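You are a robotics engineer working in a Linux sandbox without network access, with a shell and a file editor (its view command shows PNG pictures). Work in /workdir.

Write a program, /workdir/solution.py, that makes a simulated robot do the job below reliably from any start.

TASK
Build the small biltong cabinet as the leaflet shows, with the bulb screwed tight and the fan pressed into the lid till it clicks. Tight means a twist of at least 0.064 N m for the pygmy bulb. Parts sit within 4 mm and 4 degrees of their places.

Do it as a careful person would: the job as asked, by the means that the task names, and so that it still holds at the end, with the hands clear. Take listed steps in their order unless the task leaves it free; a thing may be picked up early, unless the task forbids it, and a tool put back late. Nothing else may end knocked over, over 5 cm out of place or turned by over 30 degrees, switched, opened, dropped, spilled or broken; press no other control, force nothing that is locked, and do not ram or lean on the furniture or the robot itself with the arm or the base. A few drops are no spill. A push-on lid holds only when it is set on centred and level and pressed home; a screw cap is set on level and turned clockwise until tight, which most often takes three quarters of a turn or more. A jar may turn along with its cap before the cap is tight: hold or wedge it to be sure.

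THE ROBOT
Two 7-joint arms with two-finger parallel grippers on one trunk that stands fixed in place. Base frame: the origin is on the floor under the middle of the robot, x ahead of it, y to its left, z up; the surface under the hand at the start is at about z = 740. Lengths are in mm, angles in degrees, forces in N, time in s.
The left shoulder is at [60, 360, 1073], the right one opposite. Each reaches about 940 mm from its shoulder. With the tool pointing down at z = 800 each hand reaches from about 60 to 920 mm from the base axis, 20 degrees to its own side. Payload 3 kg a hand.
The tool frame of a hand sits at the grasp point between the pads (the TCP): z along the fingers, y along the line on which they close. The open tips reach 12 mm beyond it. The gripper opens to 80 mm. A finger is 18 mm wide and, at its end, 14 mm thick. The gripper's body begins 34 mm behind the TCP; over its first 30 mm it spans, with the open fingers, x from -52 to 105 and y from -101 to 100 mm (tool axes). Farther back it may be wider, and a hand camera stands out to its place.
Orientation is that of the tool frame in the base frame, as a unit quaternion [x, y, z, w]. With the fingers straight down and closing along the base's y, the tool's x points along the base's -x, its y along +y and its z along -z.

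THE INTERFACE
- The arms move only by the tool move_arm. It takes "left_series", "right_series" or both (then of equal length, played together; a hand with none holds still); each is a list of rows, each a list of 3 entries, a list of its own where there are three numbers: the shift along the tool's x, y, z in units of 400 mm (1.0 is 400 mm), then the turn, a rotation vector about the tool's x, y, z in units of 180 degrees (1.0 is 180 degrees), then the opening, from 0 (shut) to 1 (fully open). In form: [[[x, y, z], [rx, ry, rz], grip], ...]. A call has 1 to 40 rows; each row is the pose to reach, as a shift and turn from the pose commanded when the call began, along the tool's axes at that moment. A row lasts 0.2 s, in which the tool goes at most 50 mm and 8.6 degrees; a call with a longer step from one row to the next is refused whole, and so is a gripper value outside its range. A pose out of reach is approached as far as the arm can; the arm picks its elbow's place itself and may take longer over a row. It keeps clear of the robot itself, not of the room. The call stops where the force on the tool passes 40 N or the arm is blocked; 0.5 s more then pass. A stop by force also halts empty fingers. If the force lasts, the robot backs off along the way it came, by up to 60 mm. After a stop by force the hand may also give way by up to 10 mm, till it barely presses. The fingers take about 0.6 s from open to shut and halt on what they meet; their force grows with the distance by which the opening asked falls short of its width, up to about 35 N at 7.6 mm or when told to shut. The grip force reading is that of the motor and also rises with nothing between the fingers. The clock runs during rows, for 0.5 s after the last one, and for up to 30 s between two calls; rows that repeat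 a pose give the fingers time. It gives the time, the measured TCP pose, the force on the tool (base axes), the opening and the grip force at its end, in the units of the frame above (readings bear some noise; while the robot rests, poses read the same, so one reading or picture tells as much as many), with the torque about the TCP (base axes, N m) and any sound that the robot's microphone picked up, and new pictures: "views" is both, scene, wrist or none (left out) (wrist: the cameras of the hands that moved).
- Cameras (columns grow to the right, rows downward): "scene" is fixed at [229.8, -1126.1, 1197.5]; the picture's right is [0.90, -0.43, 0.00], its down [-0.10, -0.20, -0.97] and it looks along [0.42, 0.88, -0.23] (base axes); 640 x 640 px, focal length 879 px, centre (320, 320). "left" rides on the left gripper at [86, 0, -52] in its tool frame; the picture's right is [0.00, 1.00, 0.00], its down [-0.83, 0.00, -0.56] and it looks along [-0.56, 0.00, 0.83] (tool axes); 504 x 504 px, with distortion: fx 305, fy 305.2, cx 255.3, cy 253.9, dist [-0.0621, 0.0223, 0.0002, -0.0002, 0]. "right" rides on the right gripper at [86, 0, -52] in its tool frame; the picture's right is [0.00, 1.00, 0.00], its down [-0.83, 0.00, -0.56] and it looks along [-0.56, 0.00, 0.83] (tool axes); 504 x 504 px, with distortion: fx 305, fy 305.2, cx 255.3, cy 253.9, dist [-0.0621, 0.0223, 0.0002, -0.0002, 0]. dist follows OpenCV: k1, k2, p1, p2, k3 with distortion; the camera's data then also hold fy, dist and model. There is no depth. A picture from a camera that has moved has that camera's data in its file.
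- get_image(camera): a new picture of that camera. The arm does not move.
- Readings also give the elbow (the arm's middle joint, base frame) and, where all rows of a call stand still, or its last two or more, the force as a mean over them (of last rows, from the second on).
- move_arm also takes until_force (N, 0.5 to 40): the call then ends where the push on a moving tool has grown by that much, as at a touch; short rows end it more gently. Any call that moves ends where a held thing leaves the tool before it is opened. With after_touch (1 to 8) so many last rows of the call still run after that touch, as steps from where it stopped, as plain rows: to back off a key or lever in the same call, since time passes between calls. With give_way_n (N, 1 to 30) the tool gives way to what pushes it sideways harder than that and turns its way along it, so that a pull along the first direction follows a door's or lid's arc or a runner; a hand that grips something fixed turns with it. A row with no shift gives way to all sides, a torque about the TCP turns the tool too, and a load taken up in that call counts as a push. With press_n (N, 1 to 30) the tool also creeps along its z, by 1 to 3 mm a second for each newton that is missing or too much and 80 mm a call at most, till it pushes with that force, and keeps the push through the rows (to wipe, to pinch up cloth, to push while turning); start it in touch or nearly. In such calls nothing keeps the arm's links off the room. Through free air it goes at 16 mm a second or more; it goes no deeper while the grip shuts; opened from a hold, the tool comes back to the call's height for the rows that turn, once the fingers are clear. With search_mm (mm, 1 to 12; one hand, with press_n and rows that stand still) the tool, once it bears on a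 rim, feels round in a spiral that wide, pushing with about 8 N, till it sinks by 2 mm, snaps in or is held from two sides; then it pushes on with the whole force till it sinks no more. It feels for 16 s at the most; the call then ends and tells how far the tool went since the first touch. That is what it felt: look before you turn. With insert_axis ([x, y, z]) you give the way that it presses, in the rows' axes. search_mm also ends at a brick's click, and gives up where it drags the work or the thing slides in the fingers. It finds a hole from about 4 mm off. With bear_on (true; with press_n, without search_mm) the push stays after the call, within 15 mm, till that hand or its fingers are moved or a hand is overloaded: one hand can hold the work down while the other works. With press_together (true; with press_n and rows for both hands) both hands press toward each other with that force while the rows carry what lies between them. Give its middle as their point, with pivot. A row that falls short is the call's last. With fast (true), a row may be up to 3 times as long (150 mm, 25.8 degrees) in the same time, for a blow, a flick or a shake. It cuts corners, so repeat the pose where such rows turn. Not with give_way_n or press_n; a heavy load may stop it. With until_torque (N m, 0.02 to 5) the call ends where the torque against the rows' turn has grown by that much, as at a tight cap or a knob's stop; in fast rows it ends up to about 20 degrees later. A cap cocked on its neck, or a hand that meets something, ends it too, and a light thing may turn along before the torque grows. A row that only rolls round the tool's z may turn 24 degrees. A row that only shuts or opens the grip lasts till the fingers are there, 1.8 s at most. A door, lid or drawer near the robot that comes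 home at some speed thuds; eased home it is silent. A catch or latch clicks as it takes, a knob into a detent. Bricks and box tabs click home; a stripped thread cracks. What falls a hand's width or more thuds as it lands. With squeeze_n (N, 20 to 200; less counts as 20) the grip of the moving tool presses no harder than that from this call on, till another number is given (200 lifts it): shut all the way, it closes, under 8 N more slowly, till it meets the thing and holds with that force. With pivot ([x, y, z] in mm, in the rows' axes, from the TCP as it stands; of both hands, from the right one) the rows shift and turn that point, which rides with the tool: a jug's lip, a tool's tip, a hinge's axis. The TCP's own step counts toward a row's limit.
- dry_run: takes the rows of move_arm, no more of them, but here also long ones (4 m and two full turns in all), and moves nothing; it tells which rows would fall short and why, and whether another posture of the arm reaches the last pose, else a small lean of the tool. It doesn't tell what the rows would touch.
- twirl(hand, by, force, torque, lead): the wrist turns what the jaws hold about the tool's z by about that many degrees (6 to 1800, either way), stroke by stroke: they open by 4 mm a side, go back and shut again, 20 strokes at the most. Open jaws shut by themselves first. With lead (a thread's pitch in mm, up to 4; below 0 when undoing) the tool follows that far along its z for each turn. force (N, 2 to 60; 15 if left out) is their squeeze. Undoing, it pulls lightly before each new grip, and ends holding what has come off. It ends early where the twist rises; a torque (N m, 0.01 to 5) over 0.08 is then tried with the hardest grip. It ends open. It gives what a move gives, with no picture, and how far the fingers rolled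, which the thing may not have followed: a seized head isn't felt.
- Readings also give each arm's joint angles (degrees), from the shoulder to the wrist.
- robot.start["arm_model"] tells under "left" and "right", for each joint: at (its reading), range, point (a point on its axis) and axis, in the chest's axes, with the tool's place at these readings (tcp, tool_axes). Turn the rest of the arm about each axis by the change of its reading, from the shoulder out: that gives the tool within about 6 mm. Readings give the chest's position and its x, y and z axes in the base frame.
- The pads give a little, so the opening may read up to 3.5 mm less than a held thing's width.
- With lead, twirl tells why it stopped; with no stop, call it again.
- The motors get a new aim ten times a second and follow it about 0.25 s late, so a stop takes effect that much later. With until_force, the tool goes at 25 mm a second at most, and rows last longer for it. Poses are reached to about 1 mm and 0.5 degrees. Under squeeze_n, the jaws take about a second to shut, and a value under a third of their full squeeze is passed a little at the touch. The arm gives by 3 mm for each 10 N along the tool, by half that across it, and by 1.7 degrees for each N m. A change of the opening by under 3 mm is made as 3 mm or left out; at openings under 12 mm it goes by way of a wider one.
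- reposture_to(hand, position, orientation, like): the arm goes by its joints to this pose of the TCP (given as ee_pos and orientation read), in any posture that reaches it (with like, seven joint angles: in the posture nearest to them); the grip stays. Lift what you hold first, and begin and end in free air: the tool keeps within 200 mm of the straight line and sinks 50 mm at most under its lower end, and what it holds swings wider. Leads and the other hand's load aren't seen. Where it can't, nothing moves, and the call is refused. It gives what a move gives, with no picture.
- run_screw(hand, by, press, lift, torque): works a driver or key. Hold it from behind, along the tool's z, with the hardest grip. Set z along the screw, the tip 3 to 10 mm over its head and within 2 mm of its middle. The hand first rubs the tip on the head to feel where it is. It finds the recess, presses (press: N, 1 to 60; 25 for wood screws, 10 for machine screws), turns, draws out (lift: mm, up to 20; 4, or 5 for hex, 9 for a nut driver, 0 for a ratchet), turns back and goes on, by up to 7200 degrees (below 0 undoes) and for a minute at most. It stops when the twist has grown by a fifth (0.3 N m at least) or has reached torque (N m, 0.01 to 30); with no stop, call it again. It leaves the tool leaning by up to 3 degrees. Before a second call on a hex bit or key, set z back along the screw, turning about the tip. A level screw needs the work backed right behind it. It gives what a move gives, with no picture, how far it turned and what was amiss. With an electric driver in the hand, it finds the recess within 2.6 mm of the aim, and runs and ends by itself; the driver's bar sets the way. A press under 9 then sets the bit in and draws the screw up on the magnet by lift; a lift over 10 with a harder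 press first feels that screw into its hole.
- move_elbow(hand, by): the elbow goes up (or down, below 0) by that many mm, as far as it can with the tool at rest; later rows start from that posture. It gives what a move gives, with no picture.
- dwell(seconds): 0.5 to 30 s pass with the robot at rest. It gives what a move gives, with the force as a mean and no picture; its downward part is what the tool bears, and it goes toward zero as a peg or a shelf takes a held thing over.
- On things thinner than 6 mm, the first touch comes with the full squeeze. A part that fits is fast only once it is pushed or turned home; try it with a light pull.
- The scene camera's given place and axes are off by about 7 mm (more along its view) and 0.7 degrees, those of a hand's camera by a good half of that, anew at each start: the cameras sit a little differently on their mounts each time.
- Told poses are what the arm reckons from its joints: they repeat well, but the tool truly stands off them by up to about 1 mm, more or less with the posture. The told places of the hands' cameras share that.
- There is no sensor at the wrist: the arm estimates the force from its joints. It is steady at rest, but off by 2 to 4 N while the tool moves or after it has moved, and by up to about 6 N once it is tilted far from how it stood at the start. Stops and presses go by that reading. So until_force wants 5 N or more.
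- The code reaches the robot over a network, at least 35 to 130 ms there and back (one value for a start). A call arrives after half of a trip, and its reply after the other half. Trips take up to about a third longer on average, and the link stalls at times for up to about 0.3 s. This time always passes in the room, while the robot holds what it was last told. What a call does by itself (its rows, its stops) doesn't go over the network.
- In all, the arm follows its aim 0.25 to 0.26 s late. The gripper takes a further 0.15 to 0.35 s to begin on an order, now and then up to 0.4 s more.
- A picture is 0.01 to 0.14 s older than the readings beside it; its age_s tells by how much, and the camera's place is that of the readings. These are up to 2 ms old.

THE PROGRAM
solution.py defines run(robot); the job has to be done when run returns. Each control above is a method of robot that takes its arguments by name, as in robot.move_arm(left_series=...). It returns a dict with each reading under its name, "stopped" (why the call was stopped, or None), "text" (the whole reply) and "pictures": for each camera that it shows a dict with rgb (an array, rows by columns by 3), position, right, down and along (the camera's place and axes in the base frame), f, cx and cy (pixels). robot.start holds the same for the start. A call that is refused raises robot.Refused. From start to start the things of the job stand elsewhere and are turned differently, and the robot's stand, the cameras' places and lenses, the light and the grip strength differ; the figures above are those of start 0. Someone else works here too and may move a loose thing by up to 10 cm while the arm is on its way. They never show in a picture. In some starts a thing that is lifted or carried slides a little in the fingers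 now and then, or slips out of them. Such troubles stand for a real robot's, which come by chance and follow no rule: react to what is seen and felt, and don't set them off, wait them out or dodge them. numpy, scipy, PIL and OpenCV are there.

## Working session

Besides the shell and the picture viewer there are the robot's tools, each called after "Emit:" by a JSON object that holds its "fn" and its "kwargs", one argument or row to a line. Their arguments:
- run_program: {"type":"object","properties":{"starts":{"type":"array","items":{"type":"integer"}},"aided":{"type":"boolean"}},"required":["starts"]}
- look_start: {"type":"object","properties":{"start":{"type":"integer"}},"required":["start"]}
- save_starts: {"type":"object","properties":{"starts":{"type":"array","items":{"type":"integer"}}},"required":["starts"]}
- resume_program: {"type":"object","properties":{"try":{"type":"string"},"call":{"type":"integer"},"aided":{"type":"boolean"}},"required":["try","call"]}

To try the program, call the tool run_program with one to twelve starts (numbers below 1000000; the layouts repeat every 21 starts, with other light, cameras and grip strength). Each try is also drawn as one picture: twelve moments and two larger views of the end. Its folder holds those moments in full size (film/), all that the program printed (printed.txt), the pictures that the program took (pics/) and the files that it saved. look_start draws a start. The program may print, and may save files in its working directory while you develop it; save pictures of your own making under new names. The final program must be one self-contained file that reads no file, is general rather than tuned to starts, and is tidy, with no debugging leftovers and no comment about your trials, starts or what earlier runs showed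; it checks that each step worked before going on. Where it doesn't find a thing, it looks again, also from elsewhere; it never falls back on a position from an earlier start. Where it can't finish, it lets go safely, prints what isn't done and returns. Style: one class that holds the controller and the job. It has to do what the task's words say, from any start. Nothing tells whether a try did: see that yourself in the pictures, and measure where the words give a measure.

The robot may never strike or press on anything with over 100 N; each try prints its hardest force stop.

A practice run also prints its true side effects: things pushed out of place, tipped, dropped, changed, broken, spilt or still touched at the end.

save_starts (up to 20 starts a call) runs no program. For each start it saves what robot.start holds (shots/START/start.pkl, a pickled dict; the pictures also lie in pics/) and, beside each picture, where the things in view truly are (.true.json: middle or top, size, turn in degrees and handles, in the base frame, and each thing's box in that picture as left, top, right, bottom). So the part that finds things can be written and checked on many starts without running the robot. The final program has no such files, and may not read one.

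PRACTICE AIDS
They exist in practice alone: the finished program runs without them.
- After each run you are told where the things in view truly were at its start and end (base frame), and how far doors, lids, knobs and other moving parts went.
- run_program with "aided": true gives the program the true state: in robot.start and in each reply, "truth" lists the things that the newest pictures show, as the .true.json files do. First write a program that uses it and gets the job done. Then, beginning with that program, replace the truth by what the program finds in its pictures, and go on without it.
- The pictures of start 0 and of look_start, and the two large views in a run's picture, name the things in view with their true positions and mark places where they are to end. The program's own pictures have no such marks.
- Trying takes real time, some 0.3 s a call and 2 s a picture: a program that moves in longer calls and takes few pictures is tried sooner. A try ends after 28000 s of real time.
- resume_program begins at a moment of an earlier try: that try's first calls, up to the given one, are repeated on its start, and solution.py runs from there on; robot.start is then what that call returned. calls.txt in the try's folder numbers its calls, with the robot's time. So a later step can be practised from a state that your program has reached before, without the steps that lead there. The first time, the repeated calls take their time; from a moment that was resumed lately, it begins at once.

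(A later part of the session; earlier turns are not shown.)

```bash
cd /workdir; wc -l src/*.py; cat src/1_head.py src/2_parts.py
```

```text
   200 src/1_head.py
   125 src/2_parts.py
   321 src/3_vision.py
   218 src/4_motion.py
   876 src/5_job.py
  1740 total
"""Build the small biltong cabinet: base, bulb, shield, posts, panels, rods, lid and fan.

Lengths are in mm and angles in degrees. A pose is a 4 x 4 matrix in the robot's base frame.
A part's own frame has its origin in the middle of its foot and z up; a rod's lies on its axis.
"""
from itertools import combinations, groupby, islice, product, takewhile
from types import SimpleNamespace

import cv2
import numpy as np
from numpy.linalg import inv, norm
from scipy.ndimage import map_coordinates
from scipy.spatial.transform import Rotation

# The robot and its workspace.
TABLE, TABLE_EDGE = 740.0, 510.0
WORKSPACE = ((TABLE_EDGE, 950), (-290, 690))
SHOULDER = {"left": np.array([60, 360, 1073.0]), "right": np.array([60, -360, 1073.0])}
UPPER_ARM, FOREARM, REACH = 327, 393, 712
ROLL_MIDDLE = {"left": -45, "right": 45}
WOUND = 65  # the first or third joint's angle beyond which the arm may run into its limits
FINGERS_DOWN = np.diag([-1.0, 1.0, -1.0, 1.0])
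PARKED = {"left": (400, 550, 1050), "right": (420, -400, 1050)}
TRAVEL_HEIGHT = 1025
HOVER = 8
PACE, CARRYING_PACE = 40, 14  # mm a row

# Both hands reach the site with their fingers straight down; the siding is clear of the finished cabinet.
SITE = (598, 160)
SIDING = (560, -150)
# The first post is carried round the shield by the bypass, rods rise at the ramp, and panels take the open lane before
# the racks. A panel is gripped anew at the stand. One that lies flat is turned in the clearing, and drawn to where it
# overhangs the table: its middle, and the way its top points.
BYPASS = (680, 105)
RAMP = (610, -70)
LANE = ((660, 540), (660, 375))
STAND = (620, 460)
CLEARING = (560, 450)
OVERHANG = ((545, 500), 160)

# Sweeps of the survey: hand, its place, its heading and pitch. Calibration: distance, heading, pitch, roll.
SWEEPS = [[("left", (700, 550, 1060), 0, -15), ("left", (680, 380, 1060), 0, -10), ("left", (680, 190, 1040), -20, 0),
           ("right", (660, -30, 1025), 20, 0), ("right", (720, -150, 1025), 0, 0)],
          [("left", (720, 420, 1060), 70, 0), ("left", (640, 470, 1060), 30, 0), ("left", (720, 150, 1040), -45, 0),
           ("right", (700, 30, 1050), 45, 0), ("right", (640, -120, 1040), -20, 0)],
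          [("left", (520, 480, 1060), 0, 0), ("left", (500, 250, 1060), 0, 0), ("right", (500, -100, 1040), 0, 0)]]
CALIBRATION_VIEWS = [(260, 0, 0, 0), (180, 0, -25, 0), (230, 70, -10, 0), (330, 35, 0, 0), (220, 20, -10, -18),
                     (220, -20, -10, 18), (230, -70, -10, 0)]
DIRECTIONS = np.float32([(np.cos(angle), np.sin(angle)) for angle in np.arange(16) * np.pi / 8])  # across edges
PLAUSIBLE = 0.28  # how well a picture must bear out a pose that is already known closely
SWUNG, SLID = 2.5, 4  # a turn and a shift in the fingers that show beyond doubt
CORNERS = np.mgrid[-1:2:2, -1:2:2, -1:2:2].reshape(3, -1).T

# The leaflet's steps after the base: the part, its place and its turn in the base's frame.
SOCKETS = [(-60, -85), (60, -85), (-60, 85), (60, 85)]
STEPS = [("bulb", (0, 0, 44.5), 0), ("shield", (0, 0, 34.5), 0), *[("post", (x, y, 10), 0) for x, y in SOCKETS],
         *[("end panel", (0, y, 35), 0) for y in (-85, 85)], *[("clear panel", (x, 0, 35), 90) for x in (-60, 60)],
         *[("rod", (x, 0, 188), 90) for x in (31, 0, -31)], ("lid", (0, 0, 197), 0), ("fan", (0, 0, 214), 0)]

# size: half length, half width, bottom and top. symmetry: the turn that leaves it the same, 0 if round.
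# tint: a disc in log(R/G), log(G/B), measured against the table. rest: its height as it is laid out.
# sure: how well a picture must bear it out.
WOOD, RED = (0.14, 0.30, 0.27), (0.55, 0.4, 0.5)
LOOKS = {
    "base": dict(size=(81, 106, 0, 34.5), symmetry=180, tint=WOOD, rest=0, sure=0.56),
    "lid": dict(size=(81, 106, 0, 15.5), symmetry=180, tint=WOOD, rest=0, sure=0.62),
    "post": dict(size=(10, 10, 0, 195), symmetry=90, tint=RED, rest=6, sure=0.45),
    "end panel": dict(size=(55, 2, 0, 168), symmetry=180, tint=WOOD, rest=8, sure=0.43),
    "clear panel": dict(size=(80, 2, 0, 168), symmetry=180, tint=(-0.4, -0.1, 0.36), rest=8, sure=0.4),
    "rod": dict(size=(100, 6, -6, 6), symmetry=180, tint=(0.3, 0.45, 0.33), rest=24, sure=0.7),
    "fan": dict(size=(23, 23, 0, 32), symmetry=0, tint=(-0.55, -0.65, 0.6), rest=0, sure=0.5),
    "shield": dict(size=(28, 28, 0, 69), symmetry=0, tint=(-0.05, -0.1, 0.4), rest=0, sure=0.62),
    "bulb": dict(size=(13.3, 13.3, 0, 55), symmetry=0, tint=(-0.06, -0.08, 0.34), rest=4, sure=0.55),
    "post top": dict(size=(10, 10, 0, 195), symmetry=90, tint=RED, rest=10, sure=0.4),
    "frame": dict(size=(70, 95, 0, 205), symmetry=180, tint=RED, rest=0, sure=0.4),
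}
RACKS = {"post": (23, 23, -6, 26), "end panel": (45, 12, -8, 40), "clear panel": (45, 12, -8, 40),
         "rod": (70, 18, -24, 4), "bulb": (18, 18, -4, 14)}
BOSSES = {"base": (14, 14, 34.5, 57), "lid": (21, 21, 15.5, 32)}

# grip: the grasp point's offset towards the camera, its height, and the steps in which the hand may turn round it.
# jaws: their width on it and around it, and their squeeze. heading: the hand's best one, against its arm.
# lean: the tool axis about which the hand may lean to reach it, and how far.
# play: how far it may shift along and turn about the heading, the jaws' line and the vertical in the fingers.
# overlook: the offset from its seat, outwards and up, at which the camera sees both. rim: the height at which it
# would be caught if it missed. stop: the height at which it comes to rest. tolerance: how well it is lined up.
HANDLING = {
    "base": dict(hands=("left", "right"), grip=(0, 57, 10), jaws=(27.5, 60, 200), heading=0, lean=(1, 48),
                 play=(4, 2, 4, 1, 2, 15)),
    "bulb": dict(hands=("right",), grip=(0, 42, 10), jaws=(26.5, 48, 20), heading=0, lean=(1, 0),
                 play=(1, 0.7, 2, 0, 2, 0), overlook=(0, 110), rim=12, stop=7.5, tolerance=0.7),
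    "shield": dict(hands=("right", "left"), grip=(0, 63, 10), jaws=(56.2, 80, 20), heading=180, lean=(1, 48),
                   play=(2, 1, 2, 0, 2, 0), overlook=(0, 100), rim=5.5, stop=0, tolerance=0.8),
    "post": dict(hands=("left",), grip=(0, 172.5, 90), jaws=(20.2, 44, 200), heading=0, lean=(0, 0),
                 play=(2, 0.8, 0.3, 0.6, 1.5, 0.8), overlook=(0, 66), rim=24.5, stop=0, tolerance=0.4),
    "end panel": dict(hands=("left",), grip=(15.5, 145.5, 180), jaws=(4, 28, 200), heading=0, lean=(0, 7),
                      play=(3, 0.5, 2, 0.2, 1, 0.3), overlook=(30, 182), rim=170, stop=0, tolerance=0.6),
    "clear panel": dict(hands=("left",), grip=(45, 145.5, 180), jaws=(4, 28, 200), heading=0, lean=(0, 7),
                        play=(3, 0.5, 2, 0.2, 1, 0.3), overlook=(30, 182), rim=170, stop=0, tolerance=0.6),
    "rod": dict(hands=("right",), grip=(20, 2.5, 180), jaws=(10.8, 18, 200), heading=0, lean=(1, 0),
                play=(3, 0.6, 2, 0, 2, 0.6), overlook=(0, 120), rim=21, stop=0, tolerance=0.9),
    "lid": dict(hands=("right",), grip=(0, 31.5, 10), jaws=(53.2, 80, 200), heading=180, lean=(1, 48),
                play=(2, 1, 2, 0.6, 1.5, 8), overlook=(0, 35), rim=8, stop=0, tolerance=1.0),
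    "fan": dict(hands=("right",), grip=(0, 29, 10), jaws=(44.8, 66, 200), heading=0, lean=(1, 36),
                play=(2, 0.8, 2, 0, 2, 0), overlook=(0, 110), rim=15, stop=1.2, tolerance=0.6),
}
# Where else a stray part may be gripped, to be put down and taken again; the turn about its length by which it yields
# to the jaws; and the tilts at which it may be let go: it rights itself from the small ones, and lies at 90.
SPARE_GRIPS = {
    "post": ([(0, 0, z) for z in (165, 130, 97.5)], (0, 0, 20), (0, 90)),
    "rod": ([(x, 0, 0) for x in (45, -45, 80, -80)], (20, 0, 0), (0,)),
    "shield": ([(0, 0, z) for z in (55, 38, 18)], (0, 0, 0), (0, 12, 24, 90)),
    "bulb": ([(0, 0, 41)], (0, 0, 0), (90,)),
    "fan": ([(0, 0, 16)], (0, 0, 0), (0, 15, 30, 45, 90)),
}
ASIDES = [(0, 0), (0, 0), (1, 0), (0, 0), (-1, 0), (0, 1), (0, -1), (2, 0), (-2, 0), (0, 2), (0, -2)]  # tries at a seat
SKEW = 25  # how far the jaws may come askew at such a grip


class CabinetBuilder:
    """Finds the parts with the hand cameras, and puts them together with both arms."""

    def __init__(self, robot):
        self.robot = robot
        self.random = np.random.default_rng(0)
        self.parts = self.describe_parts()
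        self.tool, self.width, self.joints, self.sounds = {}, {}, {}, ""
        self.read(robot.start)
        self.first_posture = dict(self.joints)
        self.opening = {hand: min(width, 80) for hand, width in self.width.items()}
        self.mounts = {hand: [inv(self.tool[hand]) @ self.camera_pose(robot.start["pictures"][hand])]
                       for hand in SHOULDER}
        self.mount_error = {hand: np.eye(4) for hand in SHOULDER}
        self.grey = {}
        self.loose = []  # (part, pose) of what is known to lie about
        self.built = []  # (part, place in the cabinet)
        self.racks = []  # (rack, pose)
        self.lost = {}  # for a kind of part, where one that has gone astray was last
        self.missed = np.zeros(3)  # where the last grasp failed
        self.load = None
        self.cabinet = None

    # ------------------------------------------------------------------ geometry

    @staticmethod
    def frame(shift=(0, 0, 0), turn=(0, 0, 0)):
        """A pose, or a stack of poses, from shifts and rotation vectors."""
        turn = np.asarray(turn, float)
        pose = np.tile(np.eye(4), turn.shape[:-1] + (1, 1))
        pose[..., :3, :3] = Rotation.from_rotvec(turn, degrees=True).as_matrix()
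        pose[..., :3, 3] = shift
        return pose

    @staticmethod
    def turn_of(pose):
        return Rotation.from_matrix(pose[:3, :3]).as_rotvec(degrees=True)

    @staticmethod
    def yaw_of(pose):
        return np.degrees(np.arctan2(pose[1, 0], pose[0, 0]))

    @staticmethod
    def apply(pose, points):
        return np.asarray(points, float) @ pose[:3, :3].T + pose[:3, 3]

    @staticmethod
    def unit(vectors):
        return vectors / np.maximum(norm(vectors, axis=-1, keepdims=True), 1e-9)

    @staticmethod
    def box(low, high):
        """A box, as the map that takes the cube from -1 to 1 onto it."""
        low, high = np.array(low, float), np.array(high, float)
        box = np.diag([*(high - low) / 2, 1.0])
        box[:3, 3] = (high + low) / 2
        return box

    def outside(self, box, points):
        """How far points lie from a box; below zero inside it."""
        excess = (np.abs(self.apply(inv(box), points)) - 1) * norm(box[:3, :3], axis=0)
        return norm(np.maximum(excess, 0), axis=-1) + np.minimum(excess.max(-1), 0)

    def raised(self, pose, height):
        return self.frame((0, 0, height)) @ pose

    @staticmethod
    def is_upright(pose):
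        return pose[2, 2] > np.cos(np.radians(25))

    @staticmethod
    def wrapped(angle, period=360):
        return (angle + period / 2) % period - period / 2

    def centre(self, part, pose):
        return self.apply(pose, part.box[:3, 3])

    def turned(self, part, turn):
        """The move that turns a part about its middle, in its own frame."""
        return self.frame(part.box[:3, 3], turn) @ self.frame(-part.box[:3, 3])

    # ------------------------------------------------------------------ the parts' shapes
    # A shape is a list of samples (point, surface normal, direction into the face).
    # Samples of a round skin have no such direction: they count where they lie on the silhouette.

    def face(self, corners, normal=(0, 0, 1)):
        """The border of a flat face, counter-clockwise about its normal; clockwise for a hole."""
        corners, samples = np.array(corners, float), []
        for start, end in zip(corners, np.roll(corners, -1, 0)):
            length, along = norm(end - start), self.unit(end - start)
            trim = min(1.5, length / 4)
            for step in np.linspace(trim, length - trim, int(np.clip(length / 4, 5, 30))):
                samples.append([start + step * along, normal, np.cross(normal, along)])
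        return np.array(samples)

    def rectangle(self, x, y, half_x, half_y, z):
        return [(x + a * half_x, y + b * half_y, z) for a, b in ((-1, -1), (1, -1), (1, 1), (-1, 1))]

    def prism(self, section, height):
        """Both ends and the outer side faces of an upright prism."""
        section = np.array(section, float)
        low, high = (np.c_[section, np.full(len(section), z)] for z in (0, height))
        faces = [self.face(high), self.face(low[::-1], (0, 0, -1))]
        for i in range(len(section)):
            normal = self.unit(np.cross(low[i] - low[i - 1], (0, 0, 1)))
            if (low @ normal).max() < low[i] @ normal + 0.1:
                faces.append(self.face([low[i - 1], low[i], high[i], high[i - 1]], normal))
        return np.concatenate(faces)

    @staticmethod
    def revolve(rings, count):
        """Turn samples that lie in the x-z plane about the z axis."""
        turns = Rotation.from_euler("z", np.arange(count) * 360 / count, degrees=True).as_matrix()
        return np.einsum("tij,rsj->rtsi", turns, np.array(rings, float)).reshape(-1, 3, 3)

    def circle(self, radius, z):
        return self.revolve([[(radius, 0, z), (0, 0, 1), (-1, 0, 0)]], max(32, int(2.4 * radius)))

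    def rims(self, radius, height):
        """Where a cylinder's wall ends."""
        return self.revolve([[(radius, 0, 0), (1, 0, 0), (0, 0, 1)], [(radius, 0, height), (1, 0, 0), (0, 0, -1)]], 48)

    def skin(self, profile):
        """A surface of revolution from its (radius, height) corners, bottom to top."""
        profile, rings, previous = np.array(profile, float), [], None
        for start, end in zip(profile, profile[1:]):
            slope = np.arctan2(start[0] - end[0], end[1] - start[1])
            places = [(start, a) for a in np.arange(previous, slope, 0.2)] if previous is not None else []
            count = max(2, int(norm(end - start) / 4))
            places += [(start + (end - start) * (k + 0.5) / count, slope) for k in range(count)]
            rings += [[(r, 0, z), (np.cos(a), 0, np.sin(a)), (0, 0, 0)] for (r, z), a in places]
            previous = slope
        return self.revolve(rings, 72)

    def moved(self, pose, shape):
        shape = shape @ pose[:3, :3].T
        shape[:, 0] += pose[:3, 3]
        return shape

    def shape_at(self, part, pose):
        return self.moved(pose, part.shape if self.is_upright(pose) else part.tipped_shape)

    def describe_shapes(self):
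        """What shows of each part when it stands, and when it is tipped."""
        corner = np.array([(10, -2.5), (4, -2.5), (4, 2.5), (10, 2.5), (10, 10)])
        grooved = np.concatenate([corner @ self.frame(turn=(0, 0, 90 * k))[:2, :2].T for k in range(4)])
        post_top = self.face(np.c_[grooved, np.full(len(grooved), 195)])
        notch = ((8.7, 168), (7, 164.5), (7, 147), (-7, 147), (-7, 164.5), (-8.7, 168))
        notches = [(x + dx, z) for x in (31, 0, -31) for dx, z in notch]
        stand_up, lay_down = self.frame((0, 2, 0), (90, 0, 0)), self.frame((-100, 0, 0), (0, 90, 0))
        collar = [[(26.5, 0, 32), (-1, 0, 0.1), (1, 0, 0)], [(26.5, 0, 15.5), (1, 0, 0), (0, 0, -1)]]
        shapes = {
            "base": [self.face(self.rectangle(0, 0, 81, 106, 34.5))]
                    + [self.face(self.rectangle(x, y, 10.5, 10.5, 34.5)[::-1]) for x, y in SOCKETS],
            "bulb": [self.skin([(0, 17.5), (7.8, 17.5), (13.25, 26.8), (13.25, 46.7), (5, 55), (0, 55)]),
                     self.circle(5, 55)],
            "shield": [self.circle(28.1, 69)],
            "post": [self.prism(grooved, 195)],
            "post top": [post_top],
            "frame": [self.moved(self.frame((x, y, 10)), post_top) for x, y in SOCKETS],
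            "end panel": [self.moved(stand_up, self.prism([(-55, 0), (55, 0), (55, 168), *notches, (-55, 168)], 4))],
            "clear panel": [self.moved(stand_up, self.prism([(-80, 0), (80, 0), (80, 168), (-80, 168)], 4))],
            "rod": [self.moved(lay_down, self.skin([(0, 0), (6, 0), (6, 200), (0, 200)]))],
            "lid": [self.face(self.rectangle(0, 0, 81, 106, 15.5)), self.revolve(collar, 64)],
            "fan": [self.circle(23, 32), self.skin([(0, 0), (23, 0), (23, 32)])],
        }
        mouth = self.moved(self.frame(turn=(180, 0, 0)), self.circle(28.1, 0))
        flanks = {"shield": [self.skin([(28.1, 0), (28.1, 69), (0, 77)]), self.rims(28.1, 69), mouth],
                  "fan": [self.rims(23, 32)], "bulb": [self.skin([(0, 0), (6.8, 3), (6.8, 17.5)])]}
        return {name: (np.concatenate(pieces), np.concatenate(pieces + flanks.get(name, [])))
                for name, pieces in shapes.items()}

    def solid(self, half_x, half_y, bottom, top):
        """A box, and points that fill it."""
        low, high = (-half_x, -half_y, bottom), (half_x, half_y, top)
        ticks = [np.linspace(a, b, int((b - a) / 12) + 3) for a, b in zip(low, high)]
        bulk = np.stack(np.meshgrid(*ticks), -1).reshape(-1, 3)
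        return SimpleNamespace(box=self.box(low, high), bulk=bulk, top=top, boss=np.zeros((1, 3)))

    def describe_parts(self):
        parts, shapes = {}, self.describe_shapes()
        for name, looks in LOOKS.items():
            part = parts[name] = self.solid(*looks["size"])
            vars(part).update(looks, **HANDLING.get(name, {}), name=name)
            part.shape, part.tipped_shape = shapes[name]
            part.radii = np.sqrt((part.box[:3, :3] ** 2).sum() - np.diag(part.box)[:3] ** 2)
            part.rack = self.solid(*RACKS[name]) if name in RACKS else None
            part.spare_spots, part.yielding, part.tilts = SPARE_GRIPS.get(name, ([], (0, 0, 0), (0,)))
            part.ends = [self.turned(part, (turn, 0, 0)) for turn in (0, 180)[:1 + (name in ("post", "clear panel"))]]
            if name in BOSSES:
                part.bulk = np.r_[part.bulk, self.solid(*BOSSES[name]).bulk]
                part.boss = np.r_[self.circle(28, part.top), self.circle(BOSSES[name][0] + 7, BOSSES[name][3])][:, 0]
            if not part.symmetry:
                radius = part.size[0]
                part.bulk[:, :2] *= radius / np.maximum(norm(part.bulk[:, :2], axis=1, keepdims=True), radius)
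        return parts

    def pad_borders(self, hand):
        """The edges of the black finger pads that a hand's own camera sees, in the tool frame."""
        y, samples = self.width[hand] / 2 + 9.4, []
        for s in (-1, 1):
            samples += [[(9, s * y, z), (1, 0, 0), (0, -s, 0)] for z in np.linspace(-4, 8.5, 10)]
            samples += [[(9, s * (y - dy), 9.95), (1, 0, 0), (0, 0, -1)] for dy in np.linspace(1, 7, 10)]
            samples += [[(-9, s * (y - dy), -4.95), (0, 0, -1), (1, 0, 0)] for dy in np.linspace(2, 7, 10)]
        return np.array(samples, float)
```

```bash
cd /workdir; cat src/3_vision.py
```

```text
    # ------------------------------------------------------------------ seeing

    def camera_pose(self, picture):
        axes = np.array([picture["right"], picture["down"], picture["along"]]).T
        return self.frame(picture["position"], self.turn_of(axes))

    def look(self, hand):
        """A new picture. Its camera's place also tells the tool's pose, more finely than the readings."""
        picture = self.robot.get_image(camera=hand)["pictures"][hand]
        camera = self.camera_pose(picture)
        self.mounts[hand].append(inv(self.tool[hand]) @ camera)
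        mount = np.mean(self.mounts[hand], axis=0)
        self.tool[hand] = camera @ inv(self.frame(mount[:3, 3], self.turn_of(mount)))
        rgb = picture["rgb"].astype(np.float32)
        view = SimpleNamespace(hand=hand, camera=camera, tool=self.tool[hand], rgb=rgb, size=np.array(rgb.shape[1::-1]),
                               focal=np.array([picture["f"], picture.get("fy", picture["f"])]),
                               centre=np.array([picture["cx"], picture["cy"]]),
                               dist=picture.get("dist", np.zeros(5)), gripper=[], tint=None, mask=1)
        logs = np.log(cv2.GaussianBlur(rgb, (0, 0), 1.0) + 4)
        view.chroma = logs[..., :2] - logs[..., 1:]
        if hand not in self.grey:
            self.attune(view)
        view.chroma -= self.grey[hand]
        view.gripper = self.own_boxes(hand)
        return view

    def attune(self, view):
        """Learn a camera's colour cast from the table, and its rough place on its mount from the hand's own pads."""
        spots = np.mgrid[slice(*WORKSPACE[0], 10), slice(*WORKSPACE[1], 10)].reshape(2, -1).T
        pixels = self.project(view, np.c_[spots, np.full(len(spots), TABLE)])
        columns, rows = pixels[self.in_picture(view, pixels)].astype(int).T
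        self.grey[view.hand] = np.median(view.chroma[rows, columns], axis=0)
        pads = SimpleNamespace(tipped_shape=self.pad_borders(view.hand), tint=(0, 0, 0.7), symmetry=0, top=0)
        pose, quality = self.fit([view], pads, view.tool, (18, 18, 18, 0, 0, 0))
        if quality > 0.55:
            self.mount_error[view.hand] = self.frame(view.camera[:3, :3].T @ (view.tool - pose)[:3, 3])

    def own_boxes(self, hand):
        """The parts of the gripper that stand in its camera's way."""
        inner = self.width[hand] / 2 - 0.5
        boxes = [self.box((-60, -110, -120), (36, 110, -33))]
        for side in (-1, 1):
            boxes.append(self.box((-11, side * inner, -12), (11, side * (inner + 18), 13)))
            boxes.append(self.box((-14, side * (inner + 3), -34), (14, side * (inner + 34), -6)))
        return [self.tool[hand] @ box for box in boxes]

    def project(self, view, points):
        seen = self.apply(inv(view.camera @ self.mount_error[view.hand]), points)
        x, y = (seen[..., k] / np.maximum(seen[..., 2], 1.0) for k in (0, 1))
        k1, k2, p1, p2, k3 = view.dist
        r2 = np.minimum(x * x + y * y, 3)
        gain = 1 + r2 * (k1 + r2 * (k2 + r2 * k3))
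        bent = (x * gain + 2 * p1 * x * y + p2 * (r2 + 2 * x * x), y * gain + p1 * (r2 + 2 * y * y) + 2 * p2 * x * y)
        return np.stack(bent, -1) * view.focal + view.centre

    @staticmethod
    def in_picture(view, pixels):
        inside = (pixels > 5) & (pixels < view.size - 6)
        return inside[..., 0] & inside[..., 1]

    def outline(self, view, shape, hidden):
        """The samples that show as edges: their points, their inward normals in the picture, their share."""
        eye = (view.camera @ self.mount_error[view.hand])[:3, 3]
        sight = self.unit(eye - shape[:, 0])
        facing = (sight * shape[:, 1]).sum(1)
        is_round = ~shape[:, 2].any(1)
        beside_grazing_face = np.abs((sight * shape[:, 2]).sum(1) + 0.025) < 0.025
        shows = np.where(is_round, np.abs(facing) < 0.044, (facing > 0.1) & ~beside_grazing_face)
        points, normal, inward = shape[shows].transpose(1, 0, 2)
        is_round = is_round[shows, None]
        tangent = np.cross(normal, np.where(is_round, sight[shows], inward))
        inward = np.where(is_round, -normal, inward)
        pixels, along, into = self.project(view, [points, points + tangent, points + inward])
        across = self.unit(along - pixels)[:, ::-1] * (-1, 1)
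        across *= np.where((across * (into - pixels)).sum(1) < 0, -1, 1)[:, None]
        free = self.in_picture(view, pixels)
        for box in hidden:
            to_box = inv(box)
            start, ray = self.apply(to_box, eye)[:, None], to_box[:3, :3] @ (points - eye).T + 1e-9
            walls = (-1 - start) / ray, (1 - start) / ray
            free &= np.minimum(*walls).max(0) > np.maximum(*walls).min(0, initial=0.97)
        return points[free], across[free], free.sum() / max(len(free), 1)

    def edge_maps(self, view, part):
        """For each direction, how surely a pixel lies on an edge that has the part's tint on that side."""
        smooth = cv2.GaussianBlur(view.rgb, (0, 0), 0.9)
        level = smooth.mean(2, keepdims=True) + 25
        gx, gy = (cv2.Sobel(smooth, cv2.CV_32F, a, 1 - a, scale=1 / 8) / level for a in (1, 0))
        xx, yy, xy = ((a * b).sum(2) for a, b in ((gx, gx), (gy, gy), (gx, gy)))
        offset = (view.chroma - np.float32(part.tint[:2])) / part.tint[2]
        tinted = np.exp(-(offset * offset).sum(2) ** 2)
        maps = []
        for c, s in DIRECTIONS:
            across = np.abs(c * c * xx + 2 * c * s * xy + s * s * yy)
            edge = np.maximum(np.sqrt(across) - 1.5 * np.sqrt(np.abs(xx + yy - across)), 0) ** 2
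            beside = np.roll(tinted, (-round(2.4 * s), -round(2.4 * c)), (0, 1))
            maps.append(255 * edge / (edge + 0.03 ** 2) * beside)
        return np.rint(maps).astype(np.uint8)

    def unexplained(self, view):
        """For each direction, a mask that blots out the edges of the known things, their bosses and their racks."""
        masks = np.ones((len(DIRECTIONS), *view.size[::-1]), np.uint8)
        edges = np.array([np.linspace(a, b, 7) for a, b in combinations(CORNERS, 2) if (a != b).sum() == 1])
        for thing, pose in self.things() + self.racks:
            lines = self.apply(pose @ thing.box, edges)
            for other in (at @ rack.box for rack, at in self.racks if rack is thing and at is not pose):
                lines = lines[self.outside(other, lines[:, 3]) > 4]  # slots that adjoin have no edge between them
            lines = self.project(view, lines)
            boss = cv2.convexHull(np.int32(self.project(view, self.apply(pose, thing.boss))))
            for mask, direction in zip(masks, DIRECTIONS):
                parallel = np.abs(self.unit(lines[:, -1] - lines[:, 0]) @ direction) < 0.56
                cv2.polylines(mask, np.int32(lines[parallel]), False, 0, 7)
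                cv2.fillConvexPoly(mask, boss, 0)
        return masks

    def layers(self, view, part, slack):
        """Edge maps that forgive a miss of about so many pixels."""
        if view.tint != part.tint:
            view.tint, view.maps = part.tint, {0: self.edge_maps(view, part) * view.mask}
        if slack not in view.maps:
            disc = cv2.getStructuringElement(cv2.MORPH_ELLIPSE, (2 * slack - 1,) * 2)
            view.maps[slack] = np.array([cv2.GaussianBlur(cv2.dilate(layer, disc), (0, 0), slack * 0.5)
                                         for layer in view.maps[0]])
        return view.maps[slack]

    def scores(self, view, maps, points, across, moves):
        """How well an outline lies on the edge maps after each of the given moves."""
        pick = np.linspace(0, len(points) - 1, min(len(points), 120)).astype(int)
        layers = (across[pick] @ DIRECTIONS.T).argmax(1)
        pixels = self.project(view, (moves[:, :3] @ np.c_[points[pick], np.ones(len(pick))].T).transpose(0, 2, 1))
        columns, rows = np.rint(pixels.clip(0, view.size - 1)).astype(int).transpose(2, 0, 1)
        return (maps[layers, rows, columns] * self.in_picture(view, pixels)).mean(1) / 255

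    def find_edges(self, view, points, across, reach):
        """The strongest change of colour within so many pixels across each sample."""
        steps = np.arange(-reach - 1.5, reach + 1.6, 0.5)
        pixels = self.project(view, points)
        beside = np.array([-1, 0, 1.0])[:, None, None, None] * (across[:, ::-1] * (-1, 1))[:, None]
        spots = pixels[:, None] + steps[:, None] * across[:, None] + beside
        colour = np.stack([map_coordinates(view.rgb[..., k], [spots[..., 1], spots[..., 0]], order=1, mode="nearest")
                           for k in range(3)], -1).mean(0)
        change = norm(colour[:, 4:] + colour[:, 3:-1] - colour[:, 1:-3] - colour[:, :-4], axis=-1) / 2
        best = change[:, 1:-1].argmax(1) + 1
        before, peak, after = (change[np.arange(len(best)), best + k] for k in (-1, 0, 1))
        shift = steps[best + 2] + 0.25 * (before - after) / np.minimum(before - 2 * peak + after, -1e-6)
        weight = (peak >= np.maximum(before, after)) * peak ** 2 / (peak ** 2 + 12 ** 2)
        return pixels + (shift * (weight > 0))[:, None] * across, weight

    def refine(self, sights, pivot, spread, reaches, start):
        """Robust least squares on edges. A sight is (view, shape, boxes that hide it, whether it may move).

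        Six unknowns move the shapes about the pivot and six more the camera on its mount;
        spread tells how far each may plausibly go."""
        prior = np.diag(4 / np.maximum(spread, 1e-3) ** 2)
        x = np.array(start, float)

        def posed(values):
            move = pivot @ self.frame(values[:3], values[3:6]) @ inv(pivot)
            mount = self.frame(values[6:9], values[9:])
            return [(SimpleNamespace(**{**vars(view), "camera": view.camera @ mount}), move if moves else np.eye(4))
                    for view, _, _, moves in sights]

        def misses(values):
            return np.concatenate([((self.project(view, self.apply(move, points)) - edges) * across).sum(1)
                                   for (view, move), (points, across, edges, _) in zip(posed(values), matches)])

        for reach in reaches:
            matches = []
            for (view, move), (_, shape, hidden, _) in zip(posed(x), sights):
                points, across, _ = self.outline(view, self.moved(move, shape), hidden)
                matches.append((self.apply(inv(move), points), across, *self.find_edges(view, points, across, reach)))
            miss, strength = misses(x), np.concatenate([match[3] for match in matches])
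            slopes = np.stack([(misses(x + step) - miss) / 0.01 for step in np.eye(12) * 0.01], 1)
            change = np.zeros(12)
            for scale in np.geomspace(reach, max(0.4, reach / 8), 6):
                weight = 4 * strength / (1 + ((miss + slopes @ change) / scale) ** 2) ** 2
                change = -np.linalg.solve(slopes.T @ (slopes * weight[:, None]) + prior,
                                          slopes.T @ (weight * miss) + prior @ x)
            x += change
        return x

    def things(self):
        """All parts whose poses are known, but for the one in the hand."""
        return self.loose + [(part, self.cabinet @ place) for part, place in self.built]

    def screens(self, view, part, pose):
        """The boxes that may hide some of a part: the gripper, the other parts, the racks."""
        others = self.things()
        if self.load and self.load.part is not part:
            others.append((self.load.part, self.load_pose()))
        boxes = [at @ other.box for other, at in others if norm(self.centre(other, at) - self.centre(part, pose)) > 15]
        if not self.is_upright(pose):
            boxes += [at @ rack.box for rack, at in self.racks]
        elif part.top > 100:
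            boxes.append(self.box((0, -1000, 0), (2000, 1000, TABLE + 45)))
        return view.gripper + boxes

    def outlines(self, views, part, pose):
        """The part's outline in those of the pictures that show some of it."""
        shape = self.shape_at(part, pose)
        outlines = [(view, *self.outline(view, shape, self.screens(view, part, pose))) for view in views]
        return [outline for outline in outlines if len(outline[1]) >= 12]

    def support(self, outlines, part, slack, moves):
        """How well the pictures bear out an outline after each of the moves (0 to 1)."""
        total = sum(share * self.scores(view, self.layers(view, part, slack), points, across, moves)
                    for view, points, across, share in outlines)
        return total / sum(share for *_, share in outlines) if outlines else np.zeros(len(moves))

    def quality(self, views, part, pose):
        return self.support(self.outlines(views, part, pose), part, 1, np.eye(4)[None])[0]

    def fit(self, views, part, pose, spread, pivot=None, slack=3):
        """The part's pose near a guess, and how well the pictures bear it out.

        spread is how far the guess may be off: shifts along and turns about the pivot's axes."""
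        pivot = pose if pivot is None else pivot
        spread, outlines = np.array(spread, float), self.outlines(views, part, pose)
        spread[5] *= part.symmetry > 0 or abs(pivot[:3, 2] @ pose[:3, 2]) < 0.9
        if not outlines:
            return pose, 0.0
        tries = self.random.uniform(-1, 1, (1500, 6)) * self.random.uniform(0.3, 1.3, (1500, 1)).clip(0, 1)
        for forgiven, steps in ((slack, (0.2, 0.12)), (slack // 3, (0.1, 0.05, 0.03))):
            for step in steps:
                moves = pivot @ self.frame(tries[:, :3] * spread[:3], tries[:, 3:] * spread[3:]) @ inv(pivot)
                merit = self.support(outlines, part, forgiven, moves) - 0.01 * (tries * tries).sum(1)
                best = tries[np.argsort(-merit)[:25]]
                tries = np.r_[best, np.repeat(best, 20, 0) + self.random.normal(0, step, (500, 6))].clip(-1, 1)
        sights = [(view, self.shape_at(part, pose), self.screens(view, part, pose), True) for view, *_ in outlines]
        x = self.refine(sights, pivot, np.r_[spread, np.zeros(6)], (2, 1.5, 1), np.r_[best[0] * spread, np.zeros(6)])
        pose = pivot @ self.frame(x[:3], x[3:6]) @ inv(pivot) @ pose
        return pose, self.quality(views, part, pose)

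    def fit_resting(self, view, part, pose, shift, turn):
        """A fit of a part whose height is known from what it rests on. The shift may be a pair: along it and across."""
        pivot = self.frame((*self.centre(part, pose)[:2], pose[2, 3]), (0, 0, self.yaw_of(pose)))
        found, quality = self.fit([view], part, pose, (*np.broadcast_to(shift, 2), 2, 0, 0, turn), pivot)
        return self.raised(found, pose[2, 3] - found[2, 3]), quality

    def prominence(self, view, part, pose):
        """One if the picture has the part's top and most of its outline in plain sight, else less."""
        share = self.outline(view, self.shape_at(part, pose), self.screens(view, part, pose))[2]
        return min(1, share / 0.5) * self.in_picture(view, self.project(view, self.apply(pose, (0, 0, part.top))))

    def guesses(self, view, part, rest, count, slack=3):
        """Where in the workspace the picture may show the part, resting in the given way: the best few poses."""
        layers = self.layers(view, part, slack)
        size = norm(rest[:2, :3] @ part.box[:3, :3])
        step = slack * (4 / 3 if size > 50 else 1)
        shifts = np.mgrid[-48:48:step, -48:48:step, :1].reshape(3, -1).T
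        moves = self.frame(shifts, np.zeros_like(shifts))
        yaws = np.arange(0, max(part.symmetry, 1) if self.is_upright(rest) else 360, min(15, 110 * slack / size))
        hidden = view.gripper + self.screens(view, part, rest)[::-1][:int(part.top > 100 and self.is_upright(rest))]
        guesses, top = [], self.apply(rest, part.bulk)[:, 2].max()
        for tile in np.mgrid[slice(*WORKSPACE[0], 96), slice(*WORKSPACE[1], 96), :1].reshape(3, -1).T + (40, 40, 0):
            seen = self.in_picture(view, self.project(view, tile + shifts + (0, 0, top)))
            away = min(norm(tile[:2] - SHOULDER[hand][:2]) for hand in getattr(part, "hands", SHOULDER))
            if seen.mean() < 0.2 or norm(tile[:2] - view.camera[:2, 3]) > 440 or away > 1000:
                continue
            for yaw in yaws:
                pose = self.frame(tile, (0, 0, yaw)) @ rest
                points, across, share = self.outline(view, self.shape_at(part, pose), hidden)
                if share < 0.3:
                    continue
                few = slice(None, None, len(points) // 12 + 1)
                likely = moves[np.argsort(-self.scores(view, layers, points[few], across[few], moves) * seen)[:40]]
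                merit = self.scores(view, layers, points, across, likely) * min(1, share / 0.6)
                guesses += [(merit[k], likely[k] @ pose) for k in np.argsort(-merit)[:6] if merit[k] > 0.25]
        poses = []
        for _, pose in sorted(guesses, key=lambda guess: -guess[0]):
            if len(poses) < count and all(norm((pose - other)[:3, 3]) > 8 + size / 5 for other in poses):
                poses.append(pose)
        return poses

    def search(self, view, part, height, count=1):
        """Where the picture shows the part standing at a height: (pose, quality)s, the best first."""
        fits = [self.fit_resting(view, part, pose, 8, 300 / norm(part.size[:2]))
                for pose in self.guesses(view, part, self.frame((0, 0, height)), 3 * count + 1)]
        hits = [(pose, quality * self.prominence(view, part, pose)) for pose, quality in fits]
        return sorted(hits, key=lambda hit: -hit[1])

    def search_fallen(self, views, part, floor):
        """Where the pictures together show a part that may lie or lean anyhow, near a height: (pose, quality)s."""
        depths, guesses = self.frame(np.outer(np.arange(-70, 36, 5), (0, 0, 1)), np.zeros((22, 3))), []
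        tilts = [(0, tilt, 0) if part.name == "rod" else (tilt, 0, 0) for tilt in (0, 35, 65, 90)]
        on_its_side = [(0, 90, 0)] * (part.name == "end panel")
        for tilt, view in product(tilts + on_its_side, views):
            rest = self.frame(turn=tilt)
            bulk = self.apply(rest, part.bulk)
            rest = self.frame((*-bulk.mean(0)[:2], floor + 10 - bulk[:, 2].min())) @ rest
            for guess in self.guesses(view, part, rest, 12, 6):
                sight = self.camera_towards(view, self.centre(part, guess))
                nearer = (self.frame(-lift * sight[:3, 2]) @ guess for lift in (0, 20, 40))
                for pose in islice((pose for pose in nearer if self.is_vacant(part, pose, touching=True)), 1):
                    sight = self.camera_towards(view, self.centre(part, pose))
                    outlines = self.outlines(views, part, pose)
                    merit = self.support(outlines, part, 9, sight @ depths @ inv(sight)).max()
                    guesses.append((merit * self.coverage(outlines), pose, sight))
        tried, hits = [], []
        for _, pose, sight in sorted(guesses, key=lambda guess: -guess[0]):
            if len(hits) < 24 and sum(norm(other - sight[:3, 3]) < 50 for other in tried) < 6:
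                tried.append(sight[:3, 3])
                rough, _ = self.fit(views, part, pose, (12, 12, 70, 25, 25, 8), sight, 9)
                hits.append(self.fit_free(views, part, rough))
        return hits

    @staticmethod
    def coverage(outlines):
        """One if at least two pictures show a part well, else less."""
        return min(1, sorted([0, 0] + [share for *_, share in outlines])[-2] / 0.5)

    def camera_towards(self, view, point):
        """A frame at the point whose z runs along the camera's line of sight to it."""
        turn = Rotation.align_vectors([point - view.camera[:3, 3]], [(0, 0, 1)])[0]
        return self.frame(point, turn.as_rotvec(degrees=True))

    def fit_free(self, views, part, pose):
        """A fit in all six ways."""
        pivot = pose @ self.frame(part.box[:3, 3])
        pose, quality = self.fit(views, part, pose, np.r_[6, 6, 6, np.minimum(25, 400 / part.radii)], pivot)
        return pose, quality * self.coverage(self.outlines(views, part, pose))
```

```bash
cd /workdir; cat src/4_motion.py
```

```text
    # ------------------------------------------------------------------ moving

    def read(self, reply):
        for hand in SHOULDER:
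            turn = Rotation.from_quat(reply[hand + "_orientation"]).as_rotvec(degrees=True)
            self.tool[hand] = self.frame(reply[hand + "_ee_pos"], turn)
            self.width[hand], self.joints[hand] = reply[hand + "_gripper_width"], reply[hand + "_joint angles"]
        self.sounds += str(reply.get("heard", ""))
        return reply

    def call(self, control, **arguments):
        """One call to the robot. A load that has left the fingers ends the step."""
        try:
            reply = self.read(getattr(self.robot, control)(**arguments))
        except self.robot.Refused as refusal:
            raise RuntimeError(f"a move was refused: {refusal}") from refusal
        load = self.load
        if load and ("left the tool" in str(reply["stopped"]) or self.width[load.hand] < 0.6 * load.part.jaws[0]):
            self.lost[load.part.name], self.load = self.load_pose(), None
            self.set_jaws(load.hand, load.part.jaws[1])
            raise RuntimeError(f"the {load.part.name} slipped out of the fingers")
        return reply

    def attitude(self, heading, pitch=0, roll=0):
        """Fingers down with the camera looking along the heading, then leant about the tool's y and x."""
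        return (self.frame(turn=(0, 0, heading)) @ FINGERS_DOWN
                @ self.frame(turn=(0, -pitch, 0)) @ self.frame(turn=(roll, 0, 0)))

    @staticmethod
    def bearing(hand, pose):
        x, y, _ = pose[:3, 3] - SHOULDER[hand]
        return np.degrees(np.arctan2(y, x))

    def lean_of(self, pose):
        """The turn about the base's x and y that takes fingers pointing down to those of a tool pose."""
        return self.unit(np.array([pose[1, 2], -pose[0, 2]])) * np.degrees(np.arccos(min(1, -pose[2, 2])))

    def split(self, hand, pose):
        """A tool pose as position, lean and heading; the heading is counted from the middle of the wrist's range."""
        lean, middle = self.lean_of(pose), self.bearing(hand, pose) + ROLL_MIDDLE[hand]
        heading = middle + self.wrapped(self.yaw_of(self.frame(turn=(*-lean, 0)) @ pose @ FINGERS_DOWN) - middle)
        return np.r_[pose[:3, 3], lean, heading]

    def path(self, hand, goal, step, eased=False):
        """Poses from here to the goal, turning the way round that the wrist allows."""
        start = self.split(hand, self.tool[hand])
        change = self.split(hand, goal) - start
        count = int(max(norm(change[:3]) / step, (norm(change[3:5]) + abs(change[5])) / 8)) + 1
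        strides = np.r_[1 / 3, 2 / 3, np.ones(max(count - 2, 0)), 2 / 3, 1 / 3] if eased else np.ones(count)
        states = start + np.outer(np.cumsum(strides) / strides.sum(), change)
        return [self.frame(state[:3], (*state[3:5], 0)) @ self.attitude(state[5]) for state in states]

    def rows(self, hand, poses):
        shifts, grip = inv(self.tool[hand]) @ np.array(poses), self.opening[hand] / 80
        return {hand + "_series": [[(shift[:3, 3] / 400).tolist(), (self.turn_of(shift) / 180).tolist(), grip]
                                   for shift in shifts]}

    def play(self, hand, poses, **options):
        return self.call("move_arm", **self.rows(hand, poses), **options)

    def move(self, hand, goal, step, **options):
        """Go straight to the goal, in as many calls as it takes. Tells whether the arm was stopped."""
        for _ in range(8):
            poses = self.path(hand, goal, step, eased=not options)
            turning = norm(self.split(hand, goal)[3:] - self.split(hand, self.tool[hand])[3:]) > 140
            batch = poses[:18 if turning else 40]
            stopped = bool(self.play(hand, batch, **options)["stopped"])
            if stopped or len(batch) == len(poses):
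                break
        return stopped

    def go(self, hand, goal, step=PACE):
        """A move through free air, seen through to its end. A load is carried gently."""
        step = min(step, CARRYING_PACE) if self.holds(hand) else step
        for _ in range(3):
            miss = inv(self.tool[hand]) @ goal
            if norm(miss[:3, 3]) < 2.5 and norm(self.turn_of(miss)) < 1.2:
                return
            if self.move(hand, goal, step):
                raise RuntimeError("the hand met something on its way")
        if norm(self.tool[hand][:3, 3] - goal[:3, 3]) > 10:
            raise RuntimeError("the hand doesn't get there")

    def set_jaws(self, hand, opening, **options):
        self.opening[hand] = opening
        self.play(hand, [self.tool[hand]] * 3, **options)

    def overreach(self, hand, pose):
        """How far a tool pose lies beyond the arm's reach; below zero within it."""
        wrist = self.apply(pose, (0, 0, -207)) - SHOULDER[hand]
        along = wrist @ pose[:3, 2]
        return np.hypot(along, norm(wrist - along * pose[:3, 2]) - 88) - REACH

    def wrist(self, hand, pose):
        """The wrist's frame at a tool pose: level, with x pointing away from the shoulder."""
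        flange = pose @ self.frame((0, 0, -207))
        outward, lean = self.frame(turn=(0, 0, self.bearing(hand, flange))), self.frame(turn=(*self.lean_of(pose), 0))
        return self.frame(flange[:3, 3] - 88 * (lean @ outward)[:3, 0]) @ outward

    def backbend(self, hand, pose):
        """How far the hand is bent outwards from the line of the forearm, which it can be by little."""
        wrist = self.wrist(hand, pose)
        back, _, up = self.apply(inv(wrist), SHOULDER[hand])
        span, pointing = np.hypot(back, up), wrist[:3, :3].T @ pose[:3, 2]
        elbow = np.arccos(np.clip((FOREARM ** 2 + span ** 2 - UPPER_ARM ** 2) / (2 * FOREARM * span), -1, 1))
        return np.degrees(np.arctan2(up, -back) + elbow + np.arcsin(pointing[0])) - 78

    def in_reach(self, hand, pose):
        """The pose, drawn towards the shoulder as far as the arm needs."""
        inward = self.frame(2 * self.unit((SHOULDER[hand] - pose[:3, 3]) * (1, 1, 0)))
        for _ in range(200):
            if self.overreach(hand, pose) > 0:
                pose = inward @ pose
        return pose

    def strain(self, hand, pose, heading):
        """How awkward a tool pose is for the arm, given the best heading; infinite if it is out of range."""
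        state, beyond = self.split(hand, pose), self.overreach(hand, pose)
        roll = state[5] - self.bearing(hand, pose)
        if beyond > 4 or abs(roll - ROLL_MIDDLE[hand]) > 150:
            return np.inf
        cramp = np.clip(self.backbend(hand, pose), 0, 30)
        return 0.1 * abs(self.wrapped(roll - heading)) + 0.5 * norm(state[3:5]) + max(0, beyond + 14) + cramp

    def body_boxes(self, hand, pose):
        """The room that the gripper's body, its camera, the wrist and the forearm take, in the frame of the tool."""
        forearm = self.wrist(hand, pose) @ self.frame(turn=(0, 15, 0)) @ self.box((-200, -160, -60), (55, 85, 60))
        return [self.box((-52, -101, -280), (45, 101, -34)), self.box((45, -45, -280), (105, 45, -34)),
                self.box((-65, -65, -280), (65, 65, -100)), inv(pose) @ forearm]

    def finger_box(self, opening):
        return self.box((-10, -opening / 2 - 15, -34), (10, opening / 2 + 15, 12))

    def obstacles(self, things):
        """Points that fill these things and line the table's edge."""
        edge = np.linspace((TABLE_EDGE, WORKSPACE[1][0], TABLE), (TABLE_EDGE, WORKSPACE[1][1], TABLE), 100)
        return np.concatenate([edge] + [self.apply(pose, thing.bulk) for thing, pose in things])

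    def clearance(self, pose, boxes, points):
        """The least distance from boxes that ride with the tool to the points and to the table."""
        table, gaps = self.box((TABLE_EDGE, -2000, 0), (2000, 2000, TABLE)), []
        for box in pose @ np.array(boxes):
            corners = self.apply(box, CORNERS)
            near = ((points > corners.min(0) - 40) & (points < corners.max(0) + 40)).all(1)
            gaps += [self.outside(table, corners).min(), self.outside(box, points[near]).min(initial=40)]
        return min(gaps)

    def room(self, hand, pose, points, *boxes):
        """The clearance of a hand's body at a pose, and of further boxes that ride with it."""
        return self.clearance(pose, self.body_boxes(hand, pose) + list(boxes), points)

    def cross(self, hand, goal, floor):
        """Go to over the goal in level stretches, no higher over the floor than the things on the way demand."""
        tip, sag = (self.load.held @ self.load.part.box, 12) if self.holds(hand) else (self.finger_box(80), 0)
        points = self.obstacles(self.things() + self.racks)
        poses = [self.raised(pose, -pose[2, 3]) for pose in [self.tool[hand], *self.path(hand, goal, 20)]]
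        needs = np.full(len(poses), float(floor))
        for k, pose in enumerate(poses):
            while self.room(hand, self.raised(pose, needs[k] - sag), points, tip) < 20:
                needs[k] += 12
        needs = np.minimum(np.maximum.accumulate(needs), np.maximum.accumulate(needs[::-1])[::-1])
        levels = np.maximum(needs[:-1], needs[1:])
        for level, stretch in groupby(range(len(levels)), levels.__getitem__):
            stretch = list(stretch)
            for pose in (poses[stretch[0]], poses[stretch[-1] + 1]):
                self.go(hand, self.in_reach(hand, self.raised(pose, level)))

    def holds(self, hand):
        return bool(self.load) and self.load.hand == hand

    def unwind(self, hand):
        """Rise, and take the first posture again if the arm has wound its upper joints against each other."""
        if np.abs(self.joints[hand][0:3:2]).max() > WOUND and not self.holds(hand):
            state = self.split(hand, self.tool[hand])
            aloft = self.frame((*state[:2], PARKED[hand][2] + 30)) @ self.attitude(state[5])
            self.move(hand, self.in_reach(hand, aloft), 30)
            self.call("reposture_to", hand=hand, position=list(PARKED[hand]), like=list(self.first_posture[hand]),
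                      orientation=Rotation.from_matrix(FINGERS_DOWN[:3, :3]).as_quat().tolist())

    def fly(self, hand, goal):
        """Carry a load low, and an empty hand high. A steep lean is taken up and given up aloft, on the spot."""
        if norm(self.lean_of(self.tool[hand])) < 55:
            self.unwind(hand)
        states = np.array([self.split(hand, pose) for pose in (self.tool[hand], goal)])
        floor = states[:, 2].min() if self.holds(hand) else max(TRAVEL_HEIGHT, *states[:, 2])
        for x, y, _, *lean, heading in states:
            if norm(lean) > 55 and norm((states[1] - states[0])[3:5]) > 30:
                floor = TRAVEL_HEIGHT
                self.cross(hand, self.frame((x, y, floor)) @ self.attitude(heading), floor)
        self.cross(hand, goal, floor)
        self.go(hand, self.in_reach(hand, goal))

    def park(self, hand):
        if norm(self.tool[hand][:3, 3] - PARKED[hand]) > 20:
            self.fly(hand, self.frame(PARKED[hand]) @ self.attitude(0))

    def travel(self, hand, goal):
        self.park("left" if hand == "right" else "right")
        self.fly(hand, goal)

    def aimed(self, hand, target, distance, attitude):
        """The tool pose from which the camera looks at the target."""
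        ahead = self.apply(attitude @ self.mounts[hand][0], (0, 0, distance))
        return self.in_reach(hand, self.frame(target - ahead) @ attitude)

    def view_from(self, hand, target, distance, turn):
        """A picture of the target from one side, and from further off where the hand has no room."""
        attitude = self.attitude(self.bearing(hand, self.frame(target)) + turn)
        points = self.obstacles(self.things())
        while self.room(hand, self.aimed(hand, target, distance, attitude), points, self.finger_box(80)) < 30:
            distance += 15
        self.travel(hand, self.aimed(hand, target, distance, attitude))
        return self.look(hand)

    def can_follow(self, hand, poses):
        """Whether the arm, as it reckons itself, gets through these poses from where it is."""
        return "every row is in reach" in self.robot.dry_run(**self.rows(hand, poses))["text"]
```

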